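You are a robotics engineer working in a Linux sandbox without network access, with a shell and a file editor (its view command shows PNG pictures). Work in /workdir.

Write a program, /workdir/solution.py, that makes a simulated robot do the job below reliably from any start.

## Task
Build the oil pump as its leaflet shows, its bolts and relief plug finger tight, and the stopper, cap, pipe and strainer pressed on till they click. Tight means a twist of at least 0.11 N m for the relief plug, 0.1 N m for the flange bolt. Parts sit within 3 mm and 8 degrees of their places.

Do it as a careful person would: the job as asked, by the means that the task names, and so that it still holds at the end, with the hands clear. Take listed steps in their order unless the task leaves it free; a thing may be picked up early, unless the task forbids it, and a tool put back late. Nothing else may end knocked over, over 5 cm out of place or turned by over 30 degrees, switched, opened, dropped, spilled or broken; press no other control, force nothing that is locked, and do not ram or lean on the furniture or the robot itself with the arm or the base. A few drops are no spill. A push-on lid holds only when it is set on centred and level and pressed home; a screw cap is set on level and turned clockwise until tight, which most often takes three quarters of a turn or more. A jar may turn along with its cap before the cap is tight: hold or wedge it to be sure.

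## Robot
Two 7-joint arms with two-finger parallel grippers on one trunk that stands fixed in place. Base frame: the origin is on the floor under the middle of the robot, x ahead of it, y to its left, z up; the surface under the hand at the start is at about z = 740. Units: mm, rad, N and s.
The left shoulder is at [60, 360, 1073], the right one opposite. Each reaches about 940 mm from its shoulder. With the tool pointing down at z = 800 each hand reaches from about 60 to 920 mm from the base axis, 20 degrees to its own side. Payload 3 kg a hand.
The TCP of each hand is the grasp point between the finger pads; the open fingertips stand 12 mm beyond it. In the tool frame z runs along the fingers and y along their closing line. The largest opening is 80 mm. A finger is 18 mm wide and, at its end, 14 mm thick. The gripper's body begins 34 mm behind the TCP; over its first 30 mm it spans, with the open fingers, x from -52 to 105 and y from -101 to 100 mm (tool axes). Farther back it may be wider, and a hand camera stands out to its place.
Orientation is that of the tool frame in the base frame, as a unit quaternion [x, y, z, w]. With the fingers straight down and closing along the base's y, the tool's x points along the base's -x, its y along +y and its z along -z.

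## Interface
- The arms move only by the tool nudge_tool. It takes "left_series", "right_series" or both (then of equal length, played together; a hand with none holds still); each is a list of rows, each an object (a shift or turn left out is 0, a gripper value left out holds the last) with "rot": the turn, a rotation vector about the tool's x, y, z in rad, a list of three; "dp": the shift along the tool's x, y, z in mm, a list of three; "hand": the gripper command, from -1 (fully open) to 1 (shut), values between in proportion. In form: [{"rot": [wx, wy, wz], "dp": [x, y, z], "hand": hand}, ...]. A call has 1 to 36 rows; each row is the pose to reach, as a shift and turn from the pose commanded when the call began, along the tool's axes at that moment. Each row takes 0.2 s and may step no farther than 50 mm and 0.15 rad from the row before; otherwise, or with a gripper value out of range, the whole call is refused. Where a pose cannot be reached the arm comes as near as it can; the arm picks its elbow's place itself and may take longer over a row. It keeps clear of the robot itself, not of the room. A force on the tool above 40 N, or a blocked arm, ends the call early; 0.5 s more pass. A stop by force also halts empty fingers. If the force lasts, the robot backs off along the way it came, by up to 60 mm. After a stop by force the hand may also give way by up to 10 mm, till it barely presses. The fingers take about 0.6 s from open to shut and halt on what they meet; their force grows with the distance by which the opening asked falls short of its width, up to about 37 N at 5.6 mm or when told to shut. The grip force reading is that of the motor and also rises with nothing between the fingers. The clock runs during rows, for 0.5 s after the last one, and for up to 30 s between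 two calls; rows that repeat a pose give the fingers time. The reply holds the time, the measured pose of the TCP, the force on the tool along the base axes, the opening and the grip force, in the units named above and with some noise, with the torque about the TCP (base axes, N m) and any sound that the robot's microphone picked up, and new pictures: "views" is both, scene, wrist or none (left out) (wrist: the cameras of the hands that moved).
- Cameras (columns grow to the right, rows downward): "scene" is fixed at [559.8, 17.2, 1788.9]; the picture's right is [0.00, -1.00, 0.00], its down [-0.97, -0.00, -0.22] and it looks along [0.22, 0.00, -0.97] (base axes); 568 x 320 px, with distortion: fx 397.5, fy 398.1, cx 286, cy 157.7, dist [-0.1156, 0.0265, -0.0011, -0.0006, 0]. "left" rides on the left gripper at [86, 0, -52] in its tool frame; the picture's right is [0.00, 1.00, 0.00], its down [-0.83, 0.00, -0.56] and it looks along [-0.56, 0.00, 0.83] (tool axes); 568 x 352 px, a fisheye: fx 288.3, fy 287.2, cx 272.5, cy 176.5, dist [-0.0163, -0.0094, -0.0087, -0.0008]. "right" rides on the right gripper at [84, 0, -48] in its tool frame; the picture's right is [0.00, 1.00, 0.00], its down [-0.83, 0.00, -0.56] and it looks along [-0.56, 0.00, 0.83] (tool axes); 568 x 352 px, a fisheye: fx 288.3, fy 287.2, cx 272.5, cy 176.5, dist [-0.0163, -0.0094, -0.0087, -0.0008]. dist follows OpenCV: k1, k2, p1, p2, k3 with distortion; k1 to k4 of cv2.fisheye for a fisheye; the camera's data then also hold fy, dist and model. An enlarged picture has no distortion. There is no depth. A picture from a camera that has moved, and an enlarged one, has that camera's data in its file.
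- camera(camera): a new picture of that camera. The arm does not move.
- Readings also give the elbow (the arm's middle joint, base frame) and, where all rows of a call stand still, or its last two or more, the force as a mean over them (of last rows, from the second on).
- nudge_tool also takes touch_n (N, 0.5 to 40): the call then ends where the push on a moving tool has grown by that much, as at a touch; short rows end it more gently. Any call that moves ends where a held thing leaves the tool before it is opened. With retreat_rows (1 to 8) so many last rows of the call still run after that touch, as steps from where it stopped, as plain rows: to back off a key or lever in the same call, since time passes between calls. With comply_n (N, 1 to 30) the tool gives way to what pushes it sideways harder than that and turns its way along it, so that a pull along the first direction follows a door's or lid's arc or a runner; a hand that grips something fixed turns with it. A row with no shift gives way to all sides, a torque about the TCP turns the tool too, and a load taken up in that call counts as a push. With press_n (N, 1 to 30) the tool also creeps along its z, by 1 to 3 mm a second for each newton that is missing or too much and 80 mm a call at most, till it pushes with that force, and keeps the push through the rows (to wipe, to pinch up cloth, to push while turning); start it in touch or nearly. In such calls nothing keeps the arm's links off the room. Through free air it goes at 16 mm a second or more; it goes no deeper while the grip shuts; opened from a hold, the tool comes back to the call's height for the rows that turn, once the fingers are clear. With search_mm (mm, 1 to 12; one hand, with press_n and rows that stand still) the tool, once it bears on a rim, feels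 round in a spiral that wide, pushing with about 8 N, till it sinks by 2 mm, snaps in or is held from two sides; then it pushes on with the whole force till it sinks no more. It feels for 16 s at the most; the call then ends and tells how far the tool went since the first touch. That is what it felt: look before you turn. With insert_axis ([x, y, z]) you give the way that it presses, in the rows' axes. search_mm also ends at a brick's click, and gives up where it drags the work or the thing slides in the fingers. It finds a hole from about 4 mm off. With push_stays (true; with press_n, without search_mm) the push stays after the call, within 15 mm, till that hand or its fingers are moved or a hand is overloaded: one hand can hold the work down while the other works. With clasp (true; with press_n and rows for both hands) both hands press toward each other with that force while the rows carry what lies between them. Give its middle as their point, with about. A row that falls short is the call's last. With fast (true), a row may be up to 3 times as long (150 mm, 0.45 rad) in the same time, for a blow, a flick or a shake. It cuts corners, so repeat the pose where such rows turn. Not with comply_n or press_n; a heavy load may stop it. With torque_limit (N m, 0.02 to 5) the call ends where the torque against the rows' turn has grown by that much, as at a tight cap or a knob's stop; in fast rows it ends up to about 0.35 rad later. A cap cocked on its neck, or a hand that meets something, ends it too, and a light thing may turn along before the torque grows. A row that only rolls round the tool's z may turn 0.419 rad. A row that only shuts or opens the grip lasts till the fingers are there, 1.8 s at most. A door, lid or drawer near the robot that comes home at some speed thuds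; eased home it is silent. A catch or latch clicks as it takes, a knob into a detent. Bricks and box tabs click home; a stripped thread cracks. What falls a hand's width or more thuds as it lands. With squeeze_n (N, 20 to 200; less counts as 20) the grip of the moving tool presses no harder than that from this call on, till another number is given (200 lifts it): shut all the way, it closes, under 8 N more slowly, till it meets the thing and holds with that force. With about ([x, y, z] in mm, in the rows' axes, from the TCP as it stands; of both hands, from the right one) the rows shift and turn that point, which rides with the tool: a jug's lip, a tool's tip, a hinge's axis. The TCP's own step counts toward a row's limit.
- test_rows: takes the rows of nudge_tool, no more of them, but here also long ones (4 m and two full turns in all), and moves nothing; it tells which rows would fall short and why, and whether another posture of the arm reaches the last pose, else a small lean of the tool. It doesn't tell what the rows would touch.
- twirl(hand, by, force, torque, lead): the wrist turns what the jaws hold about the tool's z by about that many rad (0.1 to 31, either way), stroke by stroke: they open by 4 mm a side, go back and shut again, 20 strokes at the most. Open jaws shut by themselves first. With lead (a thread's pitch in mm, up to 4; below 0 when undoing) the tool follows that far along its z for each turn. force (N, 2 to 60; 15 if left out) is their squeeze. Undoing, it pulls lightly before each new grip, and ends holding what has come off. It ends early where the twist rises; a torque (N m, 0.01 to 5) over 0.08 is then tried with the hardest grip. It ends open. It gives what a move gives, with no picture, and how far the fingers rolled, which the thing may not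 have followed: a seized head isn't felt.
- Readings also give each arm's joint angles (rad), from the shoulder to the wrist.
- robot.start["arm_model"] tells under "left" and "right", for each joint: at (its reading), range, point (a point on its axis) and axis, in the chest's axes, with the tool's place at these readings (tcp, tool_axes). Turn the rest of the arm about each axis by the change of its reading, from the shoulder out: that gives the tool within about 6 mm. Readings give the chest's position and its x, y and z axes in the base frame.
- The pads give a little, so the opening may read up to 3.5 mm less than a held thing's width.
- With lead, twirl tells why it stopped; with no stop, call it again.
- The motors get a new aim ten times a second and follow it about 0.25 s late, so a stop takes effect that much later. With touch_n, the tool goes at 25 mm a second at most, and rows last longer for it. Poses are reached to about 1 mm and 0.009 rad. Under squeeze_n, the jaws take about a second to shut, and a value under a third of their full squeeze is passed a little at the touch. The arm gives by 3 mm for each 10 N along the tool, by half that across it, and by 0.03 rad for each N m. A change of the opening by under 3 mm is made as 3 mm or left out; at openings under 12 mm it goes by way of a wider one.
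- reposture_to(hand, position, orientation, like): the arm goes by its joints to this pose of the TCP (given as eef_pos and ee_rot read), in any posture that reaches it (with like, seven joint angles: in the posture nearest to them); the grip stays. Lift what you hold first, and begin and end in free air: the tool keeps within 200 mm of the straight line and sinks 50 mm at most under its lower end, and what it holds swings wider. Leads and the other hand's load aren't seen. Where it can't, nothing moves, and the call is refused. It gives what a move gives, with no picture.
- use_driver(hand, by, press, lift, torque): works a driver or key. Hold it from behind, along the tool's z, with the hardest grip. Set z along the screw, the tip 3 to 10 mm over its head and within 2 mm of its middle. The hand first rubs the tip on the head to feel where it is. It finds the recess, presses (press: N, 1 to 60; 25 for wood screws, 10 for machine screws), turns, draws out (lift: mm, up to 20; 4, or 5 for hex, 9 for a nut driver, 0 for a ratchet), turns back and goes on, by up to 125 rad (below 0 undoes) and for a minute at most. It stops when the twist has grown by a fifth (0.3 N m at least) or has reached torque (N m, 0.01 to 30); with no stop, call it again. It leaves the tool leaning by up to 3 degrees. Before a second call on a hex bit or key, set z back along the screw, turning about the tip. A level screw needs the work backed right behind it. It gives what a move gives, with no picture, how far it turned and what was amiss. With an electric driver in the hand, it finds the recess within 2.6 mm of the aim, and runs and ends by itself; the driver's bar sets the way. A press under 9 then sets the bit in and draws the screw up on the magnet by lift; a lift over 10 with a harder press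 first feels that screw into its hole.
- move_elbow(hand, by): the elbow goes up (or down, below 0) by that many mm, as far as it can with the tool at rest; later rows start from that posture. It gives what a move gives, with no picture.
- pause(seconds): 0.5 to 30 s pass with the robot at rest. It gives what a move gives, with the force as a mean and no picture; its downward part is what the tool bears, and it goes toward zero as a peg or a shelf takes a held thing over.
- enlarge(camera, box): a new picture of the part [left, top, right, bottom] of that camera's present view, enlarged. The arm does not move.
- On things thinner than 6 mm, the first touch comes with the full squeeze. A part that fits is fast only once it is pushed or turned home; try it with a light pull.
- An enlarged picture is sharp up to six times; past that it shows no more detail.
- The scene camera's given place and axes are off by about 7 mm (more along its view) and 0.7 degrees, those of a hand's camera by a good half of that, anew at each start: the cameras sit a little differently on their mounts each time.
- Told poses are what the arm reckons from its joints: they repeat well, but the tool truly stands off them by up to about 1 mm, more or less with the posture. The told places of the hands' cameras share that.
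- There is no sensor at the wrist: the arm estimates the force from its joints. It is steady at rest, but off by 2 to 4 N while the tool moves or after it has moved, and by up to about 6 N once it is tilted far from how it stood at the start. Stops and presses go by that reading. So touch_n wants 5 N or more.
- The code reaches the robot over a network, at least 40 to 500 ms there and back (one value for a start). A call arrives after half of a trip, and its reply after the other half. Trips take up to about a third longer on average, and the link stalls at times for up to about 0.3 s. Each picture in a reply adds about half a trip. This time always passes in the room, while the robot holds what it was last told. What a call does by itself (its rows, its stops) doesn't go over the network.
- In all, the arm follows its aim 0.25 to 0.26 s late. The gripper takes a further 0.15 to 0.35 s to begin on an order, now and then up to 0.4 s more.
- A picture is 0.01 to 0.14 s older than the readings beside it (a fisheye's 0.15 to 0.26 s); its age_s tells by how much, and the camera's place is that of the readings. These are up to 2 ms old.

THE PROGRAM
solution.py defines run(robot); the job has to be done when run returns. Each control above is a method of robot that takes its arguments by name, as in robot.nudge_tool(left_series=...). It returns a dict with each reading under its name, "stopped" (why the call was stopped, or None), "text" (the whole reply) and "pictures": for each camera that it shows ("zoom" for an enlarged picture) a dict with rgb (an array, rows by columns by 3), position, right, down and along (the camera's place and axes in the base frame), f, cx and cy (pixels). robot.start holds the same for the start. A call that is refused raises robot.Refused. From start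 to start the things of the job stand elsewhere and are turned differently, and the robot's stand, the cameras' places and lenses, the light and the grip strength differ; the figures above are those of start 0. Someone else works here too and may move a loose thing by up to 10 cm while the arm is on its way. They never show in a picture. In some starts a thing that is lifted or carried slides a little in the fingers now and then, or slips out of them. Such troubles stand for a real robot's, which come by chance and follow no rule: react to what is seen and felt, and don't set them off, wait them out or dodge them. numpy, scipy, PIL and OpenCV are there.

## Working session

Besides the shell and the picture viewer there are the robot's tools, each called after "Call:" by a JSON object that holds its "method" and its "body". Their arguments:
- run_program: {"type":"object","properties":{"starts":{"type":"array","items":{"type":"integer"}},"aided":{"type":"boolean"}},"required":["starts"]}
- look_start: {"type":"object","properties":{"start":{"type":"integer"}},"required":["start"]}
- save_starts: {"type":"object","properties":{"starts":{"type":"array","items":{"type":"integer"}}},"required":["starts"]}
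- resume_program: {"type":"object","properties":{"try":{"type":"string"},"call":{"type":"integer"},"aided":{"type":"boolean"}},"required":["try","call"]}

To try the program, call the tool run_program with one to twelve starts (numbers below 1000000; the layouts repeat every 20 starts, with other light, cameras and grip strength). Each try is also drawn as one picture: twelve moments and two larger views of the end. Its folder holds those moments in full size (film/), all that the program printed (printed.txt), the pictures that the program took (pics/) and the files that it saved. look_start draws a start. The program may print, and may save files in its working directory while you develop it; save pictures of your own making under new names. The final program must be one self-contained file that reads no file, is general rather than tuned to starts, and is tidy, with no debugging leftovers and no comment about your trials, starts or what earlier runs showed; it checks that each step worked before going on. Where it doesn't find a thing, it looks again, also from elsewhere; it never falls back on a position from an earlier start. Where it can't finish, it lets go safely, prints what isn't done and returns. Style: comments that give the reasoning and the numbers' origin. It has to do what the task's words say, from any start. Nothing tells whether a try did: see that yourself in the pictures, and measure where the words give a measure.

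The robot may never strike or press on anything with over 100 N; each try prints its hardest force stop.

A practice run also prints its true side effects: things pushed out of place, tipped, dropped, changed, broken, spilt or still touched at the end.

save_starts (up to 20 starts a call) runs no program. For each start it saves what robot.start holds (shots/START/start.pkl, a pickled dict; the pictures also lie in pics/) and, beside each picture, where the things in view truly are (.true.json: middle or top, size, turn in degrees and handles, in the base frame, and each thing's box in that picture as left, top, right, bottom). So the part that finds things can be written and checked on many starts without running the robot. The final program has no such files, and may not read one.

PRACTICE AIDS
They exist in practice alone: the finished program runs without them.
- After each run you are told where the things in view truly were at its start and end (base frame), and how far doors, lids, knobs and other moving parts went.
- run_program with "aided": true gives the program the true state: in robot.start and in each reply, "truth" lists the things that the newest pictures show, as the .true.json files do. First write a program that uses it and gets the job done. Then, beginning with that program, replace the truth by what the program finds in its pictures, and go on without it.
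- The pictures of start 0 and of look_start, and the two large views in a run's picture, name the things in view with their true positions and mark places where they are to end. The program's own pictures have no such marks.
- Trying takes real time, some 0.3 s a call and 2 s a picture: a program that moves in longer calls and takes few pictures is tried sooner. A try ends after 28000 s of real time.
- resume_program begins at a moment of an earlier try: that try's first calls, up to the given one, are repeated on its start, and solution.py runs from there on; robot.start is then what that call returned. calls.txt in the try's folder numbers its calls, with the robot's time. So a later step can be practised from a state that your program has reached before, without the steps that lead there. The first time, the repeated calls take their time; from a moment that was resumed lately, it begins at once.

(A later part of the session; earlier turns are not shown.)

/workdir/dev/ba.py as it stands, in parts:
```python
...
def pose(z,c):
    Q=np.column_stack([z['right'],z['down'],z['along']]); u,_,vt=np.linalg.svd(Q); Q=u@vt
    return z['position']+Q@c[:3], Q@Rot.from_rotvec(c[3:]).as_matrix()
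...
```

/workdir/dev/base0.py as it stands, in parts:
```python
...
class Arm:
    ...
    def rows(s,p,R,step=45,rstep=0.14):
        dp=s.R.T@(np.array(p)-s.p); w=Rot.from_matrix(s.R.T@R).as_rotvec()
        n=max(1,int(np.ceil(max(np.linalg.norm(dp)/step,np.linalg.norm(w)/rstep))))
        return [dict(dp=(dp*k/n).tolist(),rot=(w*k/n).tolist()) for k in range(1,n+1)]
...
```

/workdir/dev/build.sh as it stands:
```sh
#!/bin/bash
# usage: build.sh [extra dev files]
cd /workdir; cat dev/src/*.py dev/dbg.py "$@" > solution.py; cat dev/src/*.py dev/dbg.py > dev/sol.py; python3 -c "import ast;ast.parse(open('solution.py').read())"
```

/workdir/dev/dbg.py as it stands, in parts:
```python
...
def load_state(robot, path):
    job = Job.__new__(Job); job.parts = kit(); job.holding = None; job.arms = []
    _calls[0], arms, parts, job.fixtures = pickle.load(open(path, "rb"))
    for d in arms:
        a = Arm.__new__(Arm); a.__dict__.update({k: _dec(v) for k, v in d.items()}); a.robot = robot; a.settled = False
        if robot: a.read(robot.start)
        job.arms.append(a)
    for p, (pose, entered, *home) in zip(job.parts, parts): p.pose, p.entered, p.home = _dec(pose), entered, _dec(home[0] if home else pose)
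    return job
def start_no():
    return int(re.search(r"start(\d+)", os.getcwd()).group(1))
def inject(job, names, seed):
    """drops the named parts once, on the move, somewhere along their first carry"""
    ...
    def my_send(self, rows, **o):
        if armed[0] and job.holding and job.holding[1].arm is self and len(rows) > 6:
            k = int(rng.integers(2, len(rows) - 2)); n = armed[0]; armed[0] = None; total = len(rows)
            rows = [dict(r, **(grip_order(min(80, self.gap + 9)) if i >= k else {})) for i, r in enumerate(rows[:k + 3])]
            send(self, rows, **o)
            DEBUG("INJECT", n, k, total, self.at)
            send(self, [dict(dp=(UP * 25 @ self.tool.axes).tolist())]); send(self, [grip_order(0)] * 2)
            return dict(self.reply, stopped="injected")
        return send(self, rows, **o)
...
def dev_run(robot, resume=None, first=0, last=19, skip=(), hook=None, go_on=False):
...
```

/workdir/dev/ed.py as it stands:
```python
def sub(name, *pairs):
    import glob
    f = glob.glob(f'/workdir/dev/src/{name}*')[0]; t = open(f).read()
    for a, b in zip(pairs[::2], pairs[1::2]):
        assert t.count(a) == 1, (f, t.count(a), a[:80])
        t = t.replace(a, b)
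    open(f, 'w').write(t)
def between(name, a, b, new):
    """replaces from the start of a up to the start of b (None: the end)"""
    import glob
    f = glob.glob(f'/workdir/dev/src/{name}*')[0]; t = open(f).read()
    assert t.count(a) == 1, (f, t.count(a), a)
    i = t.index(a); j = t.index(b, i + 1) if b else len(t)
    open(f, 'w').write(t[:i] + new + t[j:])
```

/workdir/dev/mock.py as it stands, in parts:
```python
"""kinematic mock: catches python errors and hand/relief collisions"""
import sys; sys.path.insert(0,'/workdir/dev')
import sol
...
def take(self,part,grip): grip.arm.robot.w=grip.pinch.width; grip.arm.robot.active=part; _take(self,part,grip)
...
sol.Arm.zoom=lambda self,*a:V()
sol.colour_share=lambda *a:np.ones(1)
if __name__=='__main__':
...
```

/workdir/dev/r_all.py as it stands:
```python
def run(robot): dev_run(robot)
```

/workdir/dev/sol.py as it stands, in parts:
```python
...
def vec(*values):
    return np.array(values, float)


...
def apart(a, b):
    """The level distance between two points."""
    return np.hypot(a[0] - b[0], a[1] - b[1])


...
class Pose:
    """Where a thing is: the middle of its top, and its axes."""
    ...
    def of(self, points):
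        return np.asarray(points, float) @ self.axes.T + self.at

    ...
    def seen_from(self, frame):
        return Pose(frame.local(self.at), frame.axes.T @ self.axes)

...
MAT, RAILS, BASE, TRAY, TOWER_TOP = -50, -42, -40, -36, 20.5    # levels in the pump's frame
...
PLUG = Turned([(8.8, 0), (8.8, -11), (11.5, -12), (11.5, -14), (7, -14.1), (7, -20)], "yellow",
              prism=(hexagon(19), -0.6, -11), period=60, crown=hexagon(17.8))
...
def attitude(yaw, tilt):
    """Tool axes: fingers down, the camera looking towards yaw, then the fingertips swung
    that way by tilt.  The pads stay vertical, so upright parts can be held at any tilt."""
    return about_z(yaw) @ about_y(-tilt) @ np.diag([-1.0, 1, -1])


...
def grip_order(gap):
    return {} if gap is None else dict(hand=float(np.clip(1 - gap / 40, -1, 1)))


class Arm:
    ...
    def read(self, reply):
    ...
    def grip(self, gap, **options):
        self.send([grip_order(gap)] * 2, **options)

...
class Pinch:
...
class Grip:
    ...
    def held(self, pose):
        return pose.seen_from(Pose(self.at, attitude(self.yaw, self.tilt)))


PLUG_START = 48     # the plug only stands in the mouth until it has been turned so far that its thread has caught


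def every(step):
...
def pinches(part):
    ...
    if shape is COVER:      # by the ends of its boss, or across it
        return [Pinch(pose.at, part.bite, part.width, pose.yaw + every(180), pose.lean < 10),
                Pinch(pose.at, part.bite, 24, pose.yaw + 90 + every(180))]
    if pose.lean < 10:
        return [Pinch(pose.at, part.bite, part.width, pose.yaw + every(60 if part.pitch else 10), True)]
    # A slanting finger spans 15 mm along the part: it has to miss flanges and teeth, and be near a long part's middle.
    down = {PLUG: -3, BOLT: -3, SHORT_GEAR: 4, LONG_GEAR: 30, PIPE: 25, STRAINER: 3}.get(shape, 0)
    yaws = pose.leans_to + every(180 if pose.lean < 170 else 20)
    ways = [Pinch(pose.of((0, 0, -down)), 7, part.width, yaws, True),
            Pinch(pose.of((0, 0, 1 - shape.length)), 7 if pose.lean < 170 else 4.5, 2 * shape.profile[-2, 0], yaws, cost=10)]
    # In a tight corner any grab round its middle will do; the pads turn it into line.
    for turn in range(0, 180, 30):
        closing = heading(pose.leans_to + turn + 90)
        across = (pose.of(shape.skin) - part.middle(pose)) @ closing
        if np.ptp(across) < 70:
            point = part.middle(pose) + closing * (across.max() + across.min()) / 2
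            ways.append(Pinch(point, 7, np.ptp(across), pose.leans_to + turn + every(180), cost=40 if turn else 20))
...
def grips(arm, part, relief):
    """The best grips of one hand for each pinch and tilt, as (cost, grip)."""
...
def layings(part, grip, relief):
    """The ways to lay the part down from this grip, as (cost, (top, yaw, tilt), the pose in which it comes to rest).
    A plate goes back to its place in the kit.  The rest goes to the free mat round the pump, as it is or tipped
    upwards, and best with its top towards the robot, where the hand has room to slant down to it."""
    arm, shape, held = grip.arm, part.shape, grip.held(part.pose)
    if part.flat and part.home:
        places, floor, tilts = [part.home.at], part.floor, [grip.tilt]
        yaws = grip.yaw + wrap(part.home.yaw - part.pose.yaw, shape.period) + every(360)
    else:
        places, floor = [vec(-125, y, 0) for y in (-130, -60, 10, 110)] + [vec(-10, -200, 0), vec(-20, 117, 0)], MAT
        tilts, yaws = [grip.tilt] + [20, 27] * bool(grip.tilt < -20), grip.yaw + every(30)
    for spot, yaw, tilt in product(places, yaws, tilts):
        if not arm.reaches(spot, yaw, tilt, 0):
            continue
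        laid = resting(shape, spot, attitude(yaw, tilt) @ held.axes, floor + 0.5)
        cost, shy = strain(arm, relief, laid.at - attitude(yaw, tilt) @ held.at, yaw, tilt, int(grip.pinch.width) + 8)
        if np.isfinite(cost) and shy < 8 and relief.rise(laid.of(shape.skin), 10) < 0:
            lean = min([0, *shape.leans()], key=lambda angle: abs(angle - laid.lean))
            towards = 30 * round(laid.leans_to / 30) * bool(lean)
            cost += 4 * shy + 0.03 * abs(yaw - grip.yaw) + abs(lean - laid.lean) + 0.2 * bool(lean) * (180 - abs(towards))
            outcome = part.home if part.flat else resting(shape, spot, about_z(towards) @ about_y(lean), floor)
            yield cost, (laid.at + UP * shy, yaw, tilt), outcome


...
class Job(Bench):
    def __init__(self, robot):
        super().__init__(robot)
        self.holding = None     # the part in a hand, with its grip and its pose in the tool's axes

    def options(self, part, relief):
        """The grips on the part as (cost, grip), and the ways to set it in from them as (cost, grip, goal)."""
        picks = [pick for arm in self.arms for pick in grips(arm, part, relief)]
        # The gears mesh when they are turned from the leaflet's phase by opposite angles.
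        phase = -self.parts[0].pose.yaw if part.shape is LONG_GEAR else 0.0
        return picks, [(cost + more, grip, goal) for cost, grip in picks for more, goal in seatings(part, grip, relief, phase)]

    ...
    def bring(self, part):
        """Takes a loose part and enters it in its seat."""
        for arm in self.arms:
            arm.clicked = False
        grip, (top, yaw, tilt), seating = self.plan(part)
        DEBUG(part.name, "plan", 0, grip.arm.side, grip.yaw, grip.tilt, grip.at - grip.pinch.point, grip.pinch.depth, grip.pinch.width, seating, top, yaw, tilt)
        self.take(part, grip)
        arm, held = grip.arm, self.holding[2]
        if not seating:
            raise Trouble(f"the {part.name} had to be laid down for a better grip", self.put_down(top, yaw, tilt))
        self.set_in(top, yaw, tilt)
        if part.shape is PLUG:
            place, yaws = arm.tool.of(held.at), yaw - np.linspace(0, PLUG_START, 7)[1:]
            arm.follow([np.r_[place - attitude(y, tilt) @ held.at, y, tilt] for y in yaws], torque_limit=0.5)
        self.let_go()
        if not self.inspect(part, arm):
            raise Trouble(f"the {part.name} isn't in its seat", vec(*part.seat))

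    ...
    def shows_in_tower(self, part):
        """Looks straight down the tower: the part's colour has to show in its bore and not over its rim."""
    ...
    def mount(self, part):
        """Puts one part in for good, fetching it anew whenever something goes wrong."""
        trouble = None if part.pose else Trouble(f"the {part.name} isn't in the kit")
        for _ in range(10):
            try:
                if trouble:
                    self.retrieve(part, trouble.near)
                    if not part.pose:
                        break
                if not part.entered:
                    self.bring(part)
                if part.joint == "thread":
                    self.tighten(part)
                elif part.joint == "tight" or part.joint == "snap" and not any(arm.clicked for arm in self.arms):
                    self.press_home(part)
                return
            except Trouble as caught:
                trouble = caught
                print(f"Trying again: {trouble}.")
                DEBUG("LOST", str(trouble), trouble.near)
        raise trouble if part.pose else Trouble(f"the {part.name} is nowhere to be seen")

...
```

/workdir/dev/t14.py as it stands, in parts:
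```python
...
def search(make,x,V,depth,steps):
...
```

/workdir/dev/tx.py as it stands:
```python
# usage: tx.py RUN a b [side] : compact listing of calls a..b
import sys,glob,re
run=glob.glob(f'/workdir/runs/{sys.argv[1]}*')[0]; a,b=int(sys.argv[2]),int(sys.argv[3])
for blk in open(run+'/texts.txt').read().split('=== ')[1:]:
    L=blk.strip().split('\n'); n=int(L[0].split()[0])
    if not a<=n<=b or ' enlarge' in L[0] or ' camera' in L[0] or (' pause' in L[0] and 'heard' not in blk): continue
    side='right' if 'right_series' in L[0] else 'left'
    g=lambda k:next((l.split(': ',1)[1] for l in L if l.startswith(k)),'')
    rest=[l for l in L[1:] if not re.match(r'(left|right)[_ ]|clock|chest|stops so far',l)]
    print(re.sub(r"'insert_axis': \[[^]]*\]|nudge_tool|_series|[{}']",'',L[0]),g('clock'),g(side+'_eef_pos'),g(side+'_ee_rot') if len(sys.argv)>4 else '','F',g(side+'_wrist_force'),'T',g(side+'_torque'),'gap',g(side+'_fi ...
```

View /workdir/start0/pics/000_scene.png

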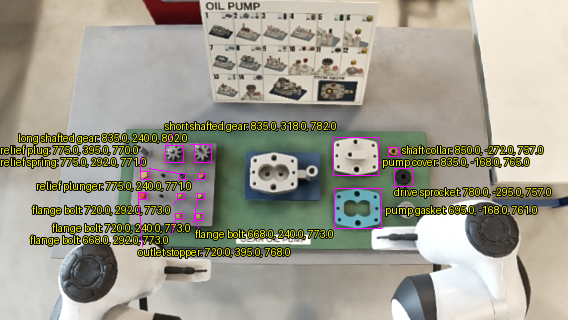

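```bash
cd /workdir && sed -n 222,228p runs/022_start64/out.txt | cut -c1-200; sed -n 239,247p runs/022_start64/out.txt | cut -c1-200; echo; sed -n 170,178p runs/022_start66/out.txt | cut -c1-200; sed -n 190,260p runs/022_start66/out.txt | grep -v "examined 0.[23].* 0\.[23]" | cut -c1-200; python3 dev/tx.py 022_start64 473 475 | cut -c1-400; python3 dev/tx.py 022_start66 473 476 | cut -c1-400
```

```text
[465 1306s] relief plug plan 0 left -30.55 0 [0. 0. 5.] 7.0 19 False [-133.   110.1  -31.9] -0.55 0
[468 1314s]   glance 0.88 [0.4 0.  0. ]
[471 1317s]   glance 0.68 [-0.1  0.3  0. ]
[471 1317s]   both 0.82 [ 1.1 -0.3 -1.4] 0.72 T[-1.  -0.9  1.3] 51 -106.0
[472 1319s]   lower 8 False [-0.1  0.6  0.5] [-1.  -0.4  0.8] 28.1
[473 1322s]   grip [-0.1  0.6  0.6] 20.1 [-1.  -0.1  0.6]
[475 1330s] LOST the relief plug slipped out of the fingers [-133.5  111.    -2.3]
[580 1576s] relief plug plan 0 left 51.85 0 [0.  0.  7.2] 4.82 19 False [-134.8  111.4  -40. ] -8.15 0
[584 1596s]   glance 0.81 [-0.2  0.3  0. ]
[587 1599s]   glance 0.88 [0.1 0.2 0. ]
[587 1599s]   both 0.84 [-0.   0.2 -0. ] 0.63 T[ 0.1 -0.5  0.4] 100 137.0
[588 1601s]   lower 8 False [ 0.7 -0.5 -0. ] [-0.5  0.  -0.3] 28.1
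[590 1605s]   grip [ 0.7 -0.3  0.3] 20.5 [-0.6  0.3 -0.1]
[593 1615s]   lower 8 False [ 0.   0.3 -0.4] [-0.6 -0.3 -0.1] 20.5
[595 1618s] LOST the relief plug had to be laid down for a better grip [-134.7  111.7  -40.4]
[598 1622s]   pump 0.77 [ 0.4 -0.2  0. ] -0.03

[330 1021s] relief plug plan 0 left 77.14 -25 [0.  0.  7.7] 7.0 14.0 False [-119.5  115.9  -29. ] 47.14 20
[334 1044s]   glance 0.69 [-0.3 -0.   0. ]
[337 1048s]   glance 0.61 [-0.4 -0.8  0. ]
[337 1048s]   both 0.7 [-0.1  0.7 -1.9] 0.33 T[-0.2 -0.6 -0.3] 99 77.0
[338 1050s]   lower 8 False [ 0.6 -0.2  1. ] [-0.8 -1.6 -1. ] 22.6
[339 1056s]   grip [ 0.5 -0.1 -0.1] 21.3 [-0.7 -0.6 -0.5]
[342 1067s]   lower 8 False [ 0.2 -0.3 -0.2] [-0.5  0.7  0.4] 21.3
[344 1078s] LOST the relief plug had to be laid down for a better grip [-119.2  115.5  -29.2]
[347 1086s]   pump 0.76 [0.2 0.3 0. ] -0.01
[462 1380s] relief plug plan 0 right 198.89 -25 [0.  0.  7.7] 7.0 19 False [-132.9 -128.4  -32. ] 168.89 20
[468 1397s]   glance 0.8 [-0.4 -0.4  0. ]
[471 1400s]   glance 0.76 [-0.6 -0.3  0. ]
[471 1400s]   both 0.74 [-0.5 -0.4 -0.1] 0.23 T[ 0.8  0.2 -1.5] 100 -65.0
[472 1402s]   lower 8 False [-0.9  0.5 -0.1] [ 0.9 -0.8  1.5] 28.0
[474 1406s]   grip [0.4 0.  0.1] 20.4 [0.1 0.2 0.7]
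[476 1412s] LOST the relief plug slipped out of the fingers [-95.2  50.2   8.7]
[481 1420s]   pump 0.78 [ 0.2 -0.5  0. ] -0.03
[501 1466s]   examined 0.66 [-109.6   63.8  -50. ] 178.85 0.7 [-109.7   64.   -49.7] 180.0 13.43 True T[-0.   0.3  0.1] 180 30.0
[501 1486s] relief plug plan 0 left -26.57 0 [0. 0. 5.] 7.0 14.0 False [-125.  -130.   -49.5] -206.57 0
[504 1502s]   glance 0.79 [-0.1 -0.1  0. ]
[507 1505s]   glance 0.73 [-0.1 -0.1  0. ]
[507 1505s]   both 0.8 [ 0.7 -0.5 -1. ] -0.31 T[-0.7  0.7  1. ] 180 30.0
[508 1509s]   lower 8 True [ 0.5 -0.7  2.4] [-1.9  0.   1.1] 22.7
[509 1513s]   lower 14 False [ 0.3 -0.2  2.1] [-0.6 -0.5  4.4] 22.7
[511 1522s]   grip [ 0.5 -0.3  2.5] 12.0 [-1.8 -0.5  5.5]
[515 1536s]   lower 8 False [-0.1 -0.6  0.2] [-2.1 -0.1  0.3] 12.0
[517 1539s] LOST the relief plug had to be laid down for a better grip [-125.2 -130.5  -49.3]
[521 1546s]   pump 0.75 [0.1 0.1 0. ] 0.01
[541 1584s]   examined 0.75 [-125.5 -130.8  -50. ] 176.47 0.74 [-124.4 -130.2  -49.8] 180.0 52.31 True T[ 0.3 -0.4  0.2] 180 -149.0
[541 1601s] relief plug plan 0 right 32.31 0 [0. 0. 5.] 7.0 14.0 False [-125.    10.   -49.5] 152.31 0
[544 1617s]   glance 0.84 [-0.  -0.3  0. ]
[547 1619s]   glance 0.75 [ 0.1 -0.3  0. ]
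[547 1619s]   both 0.79 [ 0.3 -0.1 -0.5] -0.0 T[-0.4 -1.  -1. ] 180 -149.0
[548 1622s]   lower 8 False [0.3 0.5 1.9] [-0.  -1.4  4.6] 22.7
[550 1632s]   grip [0.5 0.6 2.2] 12.0 [2.3 0.4 5.8]
[553 1644s]   lower 8 False [-0.1  0.7  0.3] [ 0.7 -0.5  0.8] 11.9
[555 1647s] LOST the relief plug had to be laid down for a better grip [-125.2   10.8  -49.2]
[558 1653s]   pump 0.77 [-0.1 -0.3  0. ] -0.04
[578 1702s]   examined 0.77 [-126.6   10.8  -50. ] 176.27 0.71 [-126.4   11.2  -49.6] 180.0 -145.34 True T[ 0.5  0.1 -0.1] 180 -33.0
[578 1723s] relief plug plan 0 left -25.34 0 [0. 0. 5.] 7.0 14.0 False [-125.  -130.   -49.5] -55.34 0
[581 1740s]   glance 0.81 [ 0.  -0.1  0. ]
[584 1743s]   glance 0.75 [0.3 0.  0. ]
[584 1743s]   both 0.76 [ 0.9 -0.3 -1.2] 0.06 T[-0.3  0.5  1.1] 180 -33.0
[585 1746s]   lower 8 False [ 0.4 -0.6  2. ] [-2.4  0.6  3.5] 22.6
[588 1759s]   grip [ 0.9 -0.   2. ] 11.9 [-1.1  0.2  4.4]
[591 1769s]   lower 8 False [ 0.  -0.1  0.1] [-1.4  0.2  0.3] 11.9
[593 1772s] LOST the relief plug had to be laid down for a better grip [-125.2 -130.1  -49.4]
[596 1776s]   pump 0.78 [0.2 0.2 0. ] 0.01
[616 1818s]   examined 0.78 [-126.2 -130.   -50. ] 176.22 0.75 [-125.1 -129.7  -49.8] 180.0 76.06 True T[0.1 0.  0.1] 180 -64.0
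[616 1848s] relief plug plan 0 left -43.94 0 [0. 0. 5.] 7.0 14.0 False [-20.  117.  -49.5] 46.06 0
[621 1868s]   glance 0.8 [ 0.  -0.2  0. ]
[624 1871s]   glance 0.71 [ 0.  -0.1  0. ]
[624 1871s]   both 0.82 [ 0.6 -0.7 -1.2] -0.02 T[-0.5  0.7  1.4] 180 -64.0
[625 1874s]   lower 8 False [0. 0. 2.] [-1.5  1.4  2.8] 22.6
[628 1887s]   grip [ 0.6 -0.4  2. ] 17.4 [-1.6  0.1  6.2]
[630 1896s] LOST the relief plug slipped out of the fingers [-96.2  87.9 -20.1]
[633 1903s]   pump 0.75 [ 0.1 -0.   0. ] 0.01
[651 1950s]   examined 0.58 [-92.5  54.5 -40.5] 95.68 0.76 [-92.6  55.  -39.9] 98.24 -59.77 True T[-0.2 -0.2 -0.2] 100 25.0
[651 1973s] relief plug plan 0 left -59.77 0 [0. 0. 5.] 7.0 14.0 False [-134.9  110.   -39.8] -179.77 0
[655 1999s]   glance 0.73 [0.1 0.3 0. ]
[658 2004s]   glance 0.81 [-0.2  0.2  0. ]
[658 2004s]   both 0.75 [ 0.3 -0.2 -0.5] 0.38 T[-0.4 -0.   0.4] 100 25.0
[659 2008s]   lower 8 False [ 0.2 -0.3 -0. ] [-1.8  0.   1.2] 22.9
[660 2017s]   grip [ 0.2 -0.4 -0. ] 21.6 [-1.7 -0.1  0.9]
[667 2038s]   lower 8 False [0.5 0.  0.5] [-1.2 -1.8  0.3] 21.6
[669 2042s] LOST the relief plug had to be laid down for a better grip [-134.4  109.9  -39.4]
[673 2051s]   pump 0.77 [-0.1  0.1  0. ] -0.02
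[763 2279s]   examined 0.2 [-128.2  112.2  -33.3] 24.77 0.43 [-128.8  112.7  -32.1] 24.44 126.85 True T[ 0.6 -0.   2.6] 100 -94.0
473  left: 2, squeeze_n: 200 762.8 [746.9, 371.7, 790.5]  F [-1.0, -0.1, 0.6] T [0.23, 0.02, 0.05] gap 20.1 
474  left: 3 764.2 [747.2, 370.8, 810.0]  F [-0.6, 0.5, -2.1] T [-0.04, 0.0, 0.16] gap 20.1 
475  left: 14 767.4 [643.7, 161.5, 807.5]  F [0.6, 1.0, 0.3] T [0.07, -0.01, 0.02] gap 0.0 stopped in row 13 (left hand): the held thing left the tool; the commanded pose is now the measured one
473  right: 1 912.5 [611.7, 152.6, 770.5]  F [0.1, 0.1, 0.7] T [-0.05, -0.09, 0.05] gap 28.0 
474  right: 2, squeeze_n: 200 914.2 [611.5, 152.6, 770.4]  F [0.1, 0.2, 0.7] T [-0.06, -0.1, 0.06] gap 20.4 
475  right: 3 915.7 [611.7, 152.3, 790.7]  F [0.3, -0.4, 0.0] T [0.03, -0.15, -0.02] gap 20.4 
476  right: 19 918.1 [684.3, 100.6, 819.8]  F [-0.8, 0.3, 0.3] T [-0.01, -0.21, 0.02] gap 0.0 stopped in row 8 (right hand): the held thing left the tool; the commanded pose is now the measured one
```

```bash
cd /workdir && cat > /tmp/e4.py <<'EOF'
import sys; sys.path.insert(0,'/workdir/dev')
from ed import *
sub('h_','''    ways = [Pinch(pose.of((0, 0, -down)), 7, part.width, yaws, True),''','''    ways = [Pinch(pose.of((0, 0, -down)), 9, part.width, yaws, True),''',
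'''        places, floor = [vec(-125, y, 0) for y in (-130, -60, 10, 110)] + [vec(-10, -200, 0), vec(-20, 117, 0)], MAT''',
'''        front = -85 - shape.length / 2      # 20 mm from the base plate
        places, floor = [vec(front, y, 0) for y in (-130, -60, 10, 110)] + [vec(-10, -200, 0), vec(-20, 117, 0)], MAT''',
'''        return pose.seen_from(Pose(self.at, attitude(self.yaw, self.tilt)))
''','''        return pose.seen_from(Pose(self.at, attitude(self.yaw, self.tilt)))

    def like(self, other):
        return (self.arm is other.arm and apart(self.at, other.at) < 15
                and abs(self.yaw - other.yaw) < 25 and abs(self.tilt - other.tilt) < 8)
''',
'''        self.holding = None     # the part in a hand, with its grip and its pose in the tool's axes
''','''        self.holding = None     # the part in a hand, with its grip and its pose in the tool's axes
        self.tried = []         # the grips that were tried on the present part
''',
'''        picks = [pick for arm in self.arms for pick in grips(arm, part, relief)]
''','''        # A grip that has failed once may have been unlucky; after that, others go first.
        picks = [(cost + 80 * max(0, sum(map(grip.like, self.tried)) - 1), grip)
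                 for arm in self.arms for cost, grip in grips(arm, part, relief)]
''',
'''        self.take(part, grip)
''','''        self.tried.append(grip)
        self.take(part, grip)
''',
'''        for _ in range(10):
            try:
                if trouble:''','''        self.tried = []
        for _ in range(14):
            try:
                if trouble:''')
EOF
python3 /tmp/e4.py && sed -i 's/job.holding = None; job.arms = \[\]/job.holding = None; job.tried = []; job.arms = []/' dev/dbg.py && dev/build.sh dev/r_all.py && (timeout 550 python3 dev/mock.py > /tmp/a.txt 2>&1 & timeout 550 python3 dev/t16.py 3 3 2 4 5 6 9 13 14 15 16 17 18 1 > /tmp/b.txt 2>&1; wait; cat /tmp/a.txt /tmp/b.txt | cut -c1-220)
```

```text
short gear plan 0 left -30.0 4 [ 0.   0.  -4.4] 17.0 12 True [  0. -18.  20.] -30.0 4.0
   -> 11 21 []
long gear plan 0 left -10.0 4 [ 0.   0.  -9.4] 22.0 12 True [ 0. 18. 60.] -10.0 4.0
   -> 20 38 []
dowel 1 plan 0 left -10.0 12 [0.  0.  5.6] 8.0 8 True [  0. -51.  15.] -60 12.0
  press left -30 6 11.5
   -> 36 63 []
dowel 2 plan 0 left -10.0 4 [0.  0.  4.6] 8.0 8 True [ 0. 51. 15.] -90 4.0
  press left -80 0 11.5
   -> 51 85 []
relief plunger plan 0 left -10.0 15 [0.  0.  5.9] 8.0 14 True [  0. -96.  31.] -30 15.0
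Trying again: the relief plunger isn't in its seat.
Traceback (most recent call last):
  File "/workdir/dev/mock.py", line 77, in <module>
    job.mount(p); print('   ->',r.n,round(r.t),r.hits); r.hits=[]
    ~~~~~~~~~^^^
  File "/workdir/dev/sol.py", line 1591, in mount
    self.retrieve(part, trouble.near)
    ~~~~~~~~~~~~~^^^^^^^^^^^^^^^^^^^^
  File "/workdir/dev/sol.py", line 1579, in retrieve
    self.follow_pump()
    ~~~~~~~~~~~~~~~~^^
  File "/workdir/dev/sol.py", line 1106, in follow_pump
    share, seen = fit([view], lid.shape, scan(view, lid.shape, guesses, 100)[0][1], (0, 1, 5))
                                         ~~~~^^^^^^^^^^^^^^^^^^^^^^^^^^^^^^^
  File "/workdir/dev/sol.py", line 381, in scan
    eye, middle = view.camera.at, np.round(np.mean([p.at[:2] for p in poses], 0))
                  ^^^^^^^^^^^
AttributeError: 'V' object has no attribute 'camera'
dowel 1        at [-94 279 -32] lean 90 to -150: relay(l 30/0 d3.2 lean 90 drop 0) SEATED(r 180/-45 d3.2 -> 10/45)  2s
dowel 1        at [-12  92 -46] lean 90 to -94: relay(l -94/0 d3.2 lean 90 drop 0) SEATED(r 176/-50 d3.2 -> 90/40)  2s
dowel 1        at [ 17 -44   4] lean 90 to -109: relay(r 71/12 d3.2 lean 90 drop 0) SEATED(l -169/-45 d3.2 -> -10/45)  2s
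relief plunger at [-10 119 -43] lean 90 to 170: FAIL the relief plunger isn't in its seat  1s
relief plunger at [-10   4   7] lean 90 to 135: relay(l -105/-25 d6.2 lean 90 drop 0) FAIL the relief plunger isn't in its seat [('hand', 0.7), ('hand', 0.7)] 2s
relief plunger at [-15 195 -29] lean 90 to -105: FAIL the relief plunger isn't in its seat  1s
relief spring  at [ 22 214 -30] lean 90 to 173: relay(l -7/0 d5.3 lean 90 drop 0) FAIL the relief spring isn't in its seat  2s
relief spring  at [-37 213 -30] lean 90 to 134: relay(l -46/-12 d5.3 lean 90 drop 0) FAIL the relief spring isn't in its seat  2s
relief spring  at [ 13 118 -44] lean 90 to 91: FAIL the relief spring isn't in its seat  0s
relief plug    at [24 24 10] lean 180 to 61: relay(l -159/0 d4.2 lean 180 drop 0) SEATED(r 181/-50 d9.0 -> 50/50)  5s
relief plug    at [ 51 279 -26] lean 180 to 77: relay(l -103/-25 d4.5 lean 135 drop 0) SEATED(r 197/-50 d9.0 -> 50/50)  6s
relief plug    at [26 -3 10] lean 180 to -164: relay(l -24/12 d4.5 lean 180 drop 0) SEATED(r 168/-50 d9.0 -> 50/50)  5s
flange bolt 1  at [-63  95 -32] lean 180 to -160: relay(r 200/-25 d4.5 lean 135 drop 2) SEATED(r 170/-50 d5.4 -> 20/53)  8s
flange bolt 1  at [-115  162  -29] lean 80 to 173: SEATED(r 173/-35 d9.0 -> 30/45)  1s
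flange bolt 1  at [-36 103 -39] lean 103 to -170: relay(l -80/12 d7.0 lean 103 drop 0) SEATED(l -140/-50 d5.4 -> -20/53)  2s
stopper        at [-68 279 -26] lean 180 to 137: relay(l 37/-35 d4.5 lean 125 drop 0) relay(r 187/-25 d7.0 lean 69 drop 0) SEATED(r 195/-35 d9.0 -> -10/30)  25s
stopper        at [ 37 120 -41] lean 65 to 173: relay(l -67/12 d7.0 lean 65 drop 0) SEATED(l -187/-50 d9.0 -> -10/15)  2s
stopper        at [-63 292 -27] lean 90 to -157: relay(l -157/-50 d8.2 lean 20 drop 0) SEATED(l -17/15 d9.0 -> -10/15)  10s
collar         at [-15 -44  25] lean 90 to 174: SEATED(r 174/-35 d4.5 -> 30/55) [('hand', 4.5), ('hand', 4.5)] 0s
collar         at [  39 -179  -39] lean 90 to 114: relay(r 54/12 d7.0 lean 90 drop 0) SEATED(r 174/-45 d9.0 -> 30/45)  1s
collar         at [ 53 -64 -29] lean 90 to 159: FAIL the collar lies where no hand can take it  0s
sprocket       at [ -28 -151  -28] lean 90 to -119: relay(r 61/12 d9.0 lean 90 drop 0) SEATED(l -179/-50 d9.0 -> -20/40)  2s
sprocket       at [ -16 -142  -28] lean 90 to 120: relay(r -60/-12 d7.0 lean 90 drop 0) SEATED(l -180/-50 d9.0 -> -20/40)  2s
sprocket       at [  17 -187  -28] lean 90 to -127: relay(r 53/0 d9.0 lean 90 drop 0) SEATED(r 173/-50 d9.0 -> 40/40)  2s
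cap            at [   9 -312  -40] lean 90 to -23: relay(r -23/0 d9.0 lean 90 drop 0) SEATED(r 127/-35 d9.0 -> 30/55)  1s
cap            at [  73 -322  -40] lean 90 to -42: relay(r -42/12 d7.0 lean 90 drop 0) relay(r -72/0 d9.0 lean 90 drop 0) SEATED(r 168/-45 d9.0 -> 30/45)  3s
cap            at [   0 -156  -40] lean 90 to -22: relay(r -52/0 d7.0 lean 90 drop 0) SEATED(r 128/-35 d9.0 -> 30/55)  1s
pipe           at [  0 188 -27] lean 92 to 150: relay(l -30/0 d8.1 lean 92 drop 0) SEATED(r 180/-50 d8.1 -> 30/42)  2s
pipe           at [ 60 291 -27] lean 92 to 134: relay(l -46/0 d8.1 lean 92 drop 0) SEATED(r 194/-50 d8.1 -> 30/42)  2s
pipe           at [-29 122 -41] lean 92 to -44: relay(l -44/0 d8.1 lean 92 drop 0) SEATED(r 166/-50 d8.1 -> 30/42)  2s
strainer       at [ -97 -109  -28] lean 90 to 173: SEATED(r 173/-50 d9.0 -> 30/40)  1s
strainer       at [ -62 -147  -28] lean 90 to -101: relay(r 79/0 d9.0 lean 90 drop 0) SEATED(r 169/-50 d9.0 -> 30/40)  3s
strainer       at [-131 -302  -28] lean 90 to 157: SEATED(r 157/-50 d9.0 -> 30/40)  1s
long gear      at [ 49  94 -29] lean 90 to -26: relay(l -26/0 d7.0 lean 90 drop 0) SEATED(r 184/-45 d9.0 -> 40/45)  1s
long gear      at [ 15 206   5] lean 32 to -123: SEATED(l -123/0 d9.0 -> -30/32)  0s
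long gear      at [ 29 120  -9] lean 32 to 25: SEATED(l 25/0 d9.0 -> -30/32)  0s
```

```bash
cd /workdir && python3 - <<'EOF'
import re
t=open('dev/mock.py').read()
t=t.replace("sol.colour_share=lambda *a:np.ones(1)","sol.colour_share=lambda p,c:np.ones(1)*(p.shape[1]<40)")
open('dev/mock.py','w').write(t)
EOF
timeout 550 python3 dev/mock.py | cut -c1-200 | grep -v "^   -> .*\[\]$"; python3 - <<'EOF'
import re,glob
for d in sorted(glob.glob('/workdir/runs/02[012]_*')):
    try: L=open(d+'/out.txt').read().split('\n'); T=open(d+'/texts.txt').read().split('=== ')[1:]
    except: continue
    for i,l in enumerate(L):
        if 'slipped out' in l and 'LOST' in l and 'INJECT' not in L[i-1] and 'INJECT' not in L[i-2]:
            c=int(re.match(r'\[(\d+)',l).group(1)); p=int(re.match(r'\[(\d+)',L[i-1]).group(1))
            s=[(k-p+1,T[k].split('\n')[0].split('{')[1][:20],re.search(r'stopped in row \d+',T[k]).group(0)) for k in range(p,min(c,len(T))) if 'left the tool' in T[k]]
            print(d[-11:],l.split('LOST the ')[1].replace('slipped out of the fingers',''),'| prev:',L[i-1].split(']',1)[1].split()[0],c-p,s)
EOF
```

```text
short gear plan 0 left -30.0 4 [ 0.   0.  -4.4] 17.0 12 True [  0. -18.  20.] -30.0 4.0
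long gear plan 0 left -10.0 4 [ 0.   0.  -9.4] 22.0 12 True [ 0. 18. 60.] -10.0 4.0
dowel 1 plan 0 left -10.0 12 [0.  0.  5.6] 8.0 8 True [  0. -51.  15.] -60 12.0
  press left -30 6 11.5
dowel 2 plan 0 left -10.0 4 [0.  0.  4.6] 8.0 8 True [ 0. 51. 15.] -90 4.0
  press left -80 0 11.5
relief plunger plan 0 left -10.0 15 [0.  0.  5.9] 8.0 14 True [  0. -96.  31.] -30 15.0
relief spring plan 0 left -10.0 15 [0.  0.  5.9] 8.0 12 True [  0. -96.  31.] -30 15.0
relief plug plan 0 left 0.0 15 [0.  0.  4.4] 9.5 19 True [  0.  -96.   40.5] 0 15.0
  tighten right 0
gasket plan 0 right 90.0 12 [0.  0.  8.6] 5.0 38 True [0. 0. 7.] 90.0 12.0
cover plan 0 right 0.0 15 [0.  0.  2.9] 11.0 60 True [ 0.  0. 28.] 0.0 15.0
flange bolt 1 plan 0 left 0.0 0 [0.  0.  4.5] 7.5 13 True [-30.   48.   32.7] -20 -0.0
  tighten left 0
   -> 158 264 [(145, 'hand', 1.5, array([-30.,  48.,  38.]), 60), (145, 'hand', 9.5, array([-30.,  48.,  30.]), 60), (148, 'hand', 10.2, array([-30.,  48.,  29.]), -150), (148, 'hand', 10.2, array([-3
flange bolt 2 plan 0 left 0.0 18 [0.  0.  6.7] 7.5 13 True [ 30.  -48.   32.7] -20 18.0
  tighten right 10
flange bolt 3 plan 0 left 0.0 4 [0.  0.  5.1] 7.5 13 True [30.  48.  32.7] 0 4.0
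  tighten left 0
flange bolt 4 plan 0 left 0.0 0 [0.  0.  4.5] 7.5 13 True [-30.  -48.   32.7] 10 -0.0
  tighten left 0
stopper plan 0 left 0.0 15 [0.  0.  4.9] 9.0 18 True [38.  0. 33.] -10 15.0
  press left -10 12 32.0
collar plan 0 right 10.0 18 [0.  0.  6.2] 8.0 22 True [ 0.  18.  38.5] 30 18.0
sprocket plan 0 right 30.0 15 [0.  0.  4.9] 9.0 43 True [ 0.  18.  49.4] 30.0 15.0
cap plan 0 right 10.0 18 [0.  0.  3.2] 11.0 20 True [ 0.  18.  65.2] 30 18.0
  press left -20 0 64.2
pipe plan 0 left 0.0 0 [ 0.  0. -8.] 20.0 16 True [-38.    0.   78.3] -20 -0.0
  press left -20 0 77.3
strainer plan 0 right 10.0 4 [0.  0.  1.6] 11.0 44.4 True [-38.    0.   91.7] 30 4.0
  press left -20 0 90.7
[]
021_start49 relief plug  [-36.7 250.6  21.8] | prev: grip 2 [(2, "'left_series': 14}", 'stopped in row 7')]
021_start55 dowel 2  [ -1.5 -49.6  38.2] | prev: grip 1 [(1, "'left_series': 3}", 'stopped in row 3')]
021_start56 relief plug  [ -4.9 344.5   2.9] | prev: grip 1 [(1, "'left_series': 3}", 'stopped in row 3')]
021_start58 gasket  [ -99.  -175.7   -6.9] | prev: grip 1 []
022_start57 cover  [  44.8 -183.3   64.6] | prev: grip 2 [(2, "'right_series': 16}", 'stopped in row 5')]
022_start62 dowel 1  [-17.5 265.7   8.8] | prev: grip 2 [(2, "'left_series': 12}", 'stopped in row 4')]
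022_start62 cap  [  69.  -376.1  -15.3] | prev: grip 1 [(1, "'right_series': 3}", 'stopped in row 3')]
022_start64 relief spring  [-95.7 -68.2  18.1] | prev: grip 3 [(3, "'left_series': 12}", 'stopped in row 4')]
022_start64 relief plug  [-133.5  111.    -2.3] | prev: grip 2 [(2, "'left_series': 14}", 'stopped in row 13')]
022_start66 relief plug  [-95.2  50.2   8.7] | prev: grip 2 [(2, "'right_series': 19}", 'stopped in row 8')]
022_start66 relief plug  [-96.2  87.9 -20.1] | prev: grip 2 [(2, "'left_series': 19}", 'stopped in row 12')]
022_start67 relief spring  [-88.2  87.1  11. ] | prev: grip 2 [(2, "'left_series': 12}", 'stopped in row 10')]
022_start67 relief plug  [-10.  -95.5  49.9] | prev: grip 3 [(3, "'left_series': 14}", 'stopped in row 12')]
```

```bash
cd /workdir && python3 - <<'EOF'
t=open('dev/dbg.py').read()
t=t.replace("k = int(rng.integers(2, len(rows) - 2)); n = armed[0]","k = int(rng.integers(1, len(rows))); n = armed[0]")
t=t.replace("""            rows = [dict(r, **(grip_order(min(80, self.gap + 9)) if i >= k else {})) for i, r in enumerate(rows[:k + 3])]""",
"""            rows = [dict(r, **(grip_order(min(80, self.gap + 9)) if i >= k else {})) for i, r in enumerate((rows + rows[-1:] * 3)[:k + 3])]""")
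open('dev/dbg.py','w').write(t)
EOF
cat > dev/r_23.py <<'EOF'
def run(robot):
    n = start_no()
    names = {70: ["short gear", "dowel 1", "relief plunger", "relief plug", "flange bolt 3", "collar", "pipe"],
             71: ["long gear", "dowel 2", "relief spring", "gasket", "stopper", "cap", "strainer"],
             72: ["relief plug", "gasket", "cover", "flange bolt 1", "sprocket", "pipe"],
             73: ["relief spring", "flange bolt 2", "stopper", "collar", "sprocket", "cap", "pipe", "strainer"],
             74: ["long gear", "dowel 1", "relief plug", "cover", "flange bolt 3", "cap", "pipe"],
             75: ["short gear", "dowel 2", "relief plunger", "gasket", "flange bolt 4", "stopper", "strainer"],
             76: ["relief plunger", "relief spring", "relief plug", "cover", "collar", "sprocket", "strainer"],
             77: ["long gear", "gasket", "cover", "flange bolt 2", "stopper", "pipe"],
             78: ["short gear", "long gear", "dowel 1", "dowel 2", "cover", "collar", "cap"],
             79: ["relief plug", "flange bolt 4", "stopper", "collar", "sprocket", "cap", "pipe", "strainer"],
             80: ["short gear", "relief spring", "gasket", "cover", "flange bolt 1", "pipe", "strainer"],
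             81: ["dowel 1", "dowel 2", "relief plunger", "cover", "flange bolt 2", "sprocket", "cap"]}[n]
    def hook(job):
        tighten = Job.tighten
        Job.tighten = lambda self, part: tighten(self, part) if part.shape is PLUG and n in (71, 73, 79) else None
        job.shows_in_tower(job.parts[4])
        inject(job, names, n)
    dev_run(robot, skip=[k for k in (9, 10, 11, 12) if k != 9 + n % 4], hook=hook, go_on=True)
EOF
dev/build.sh dev/r_23.py
```

```text
(no output)
```

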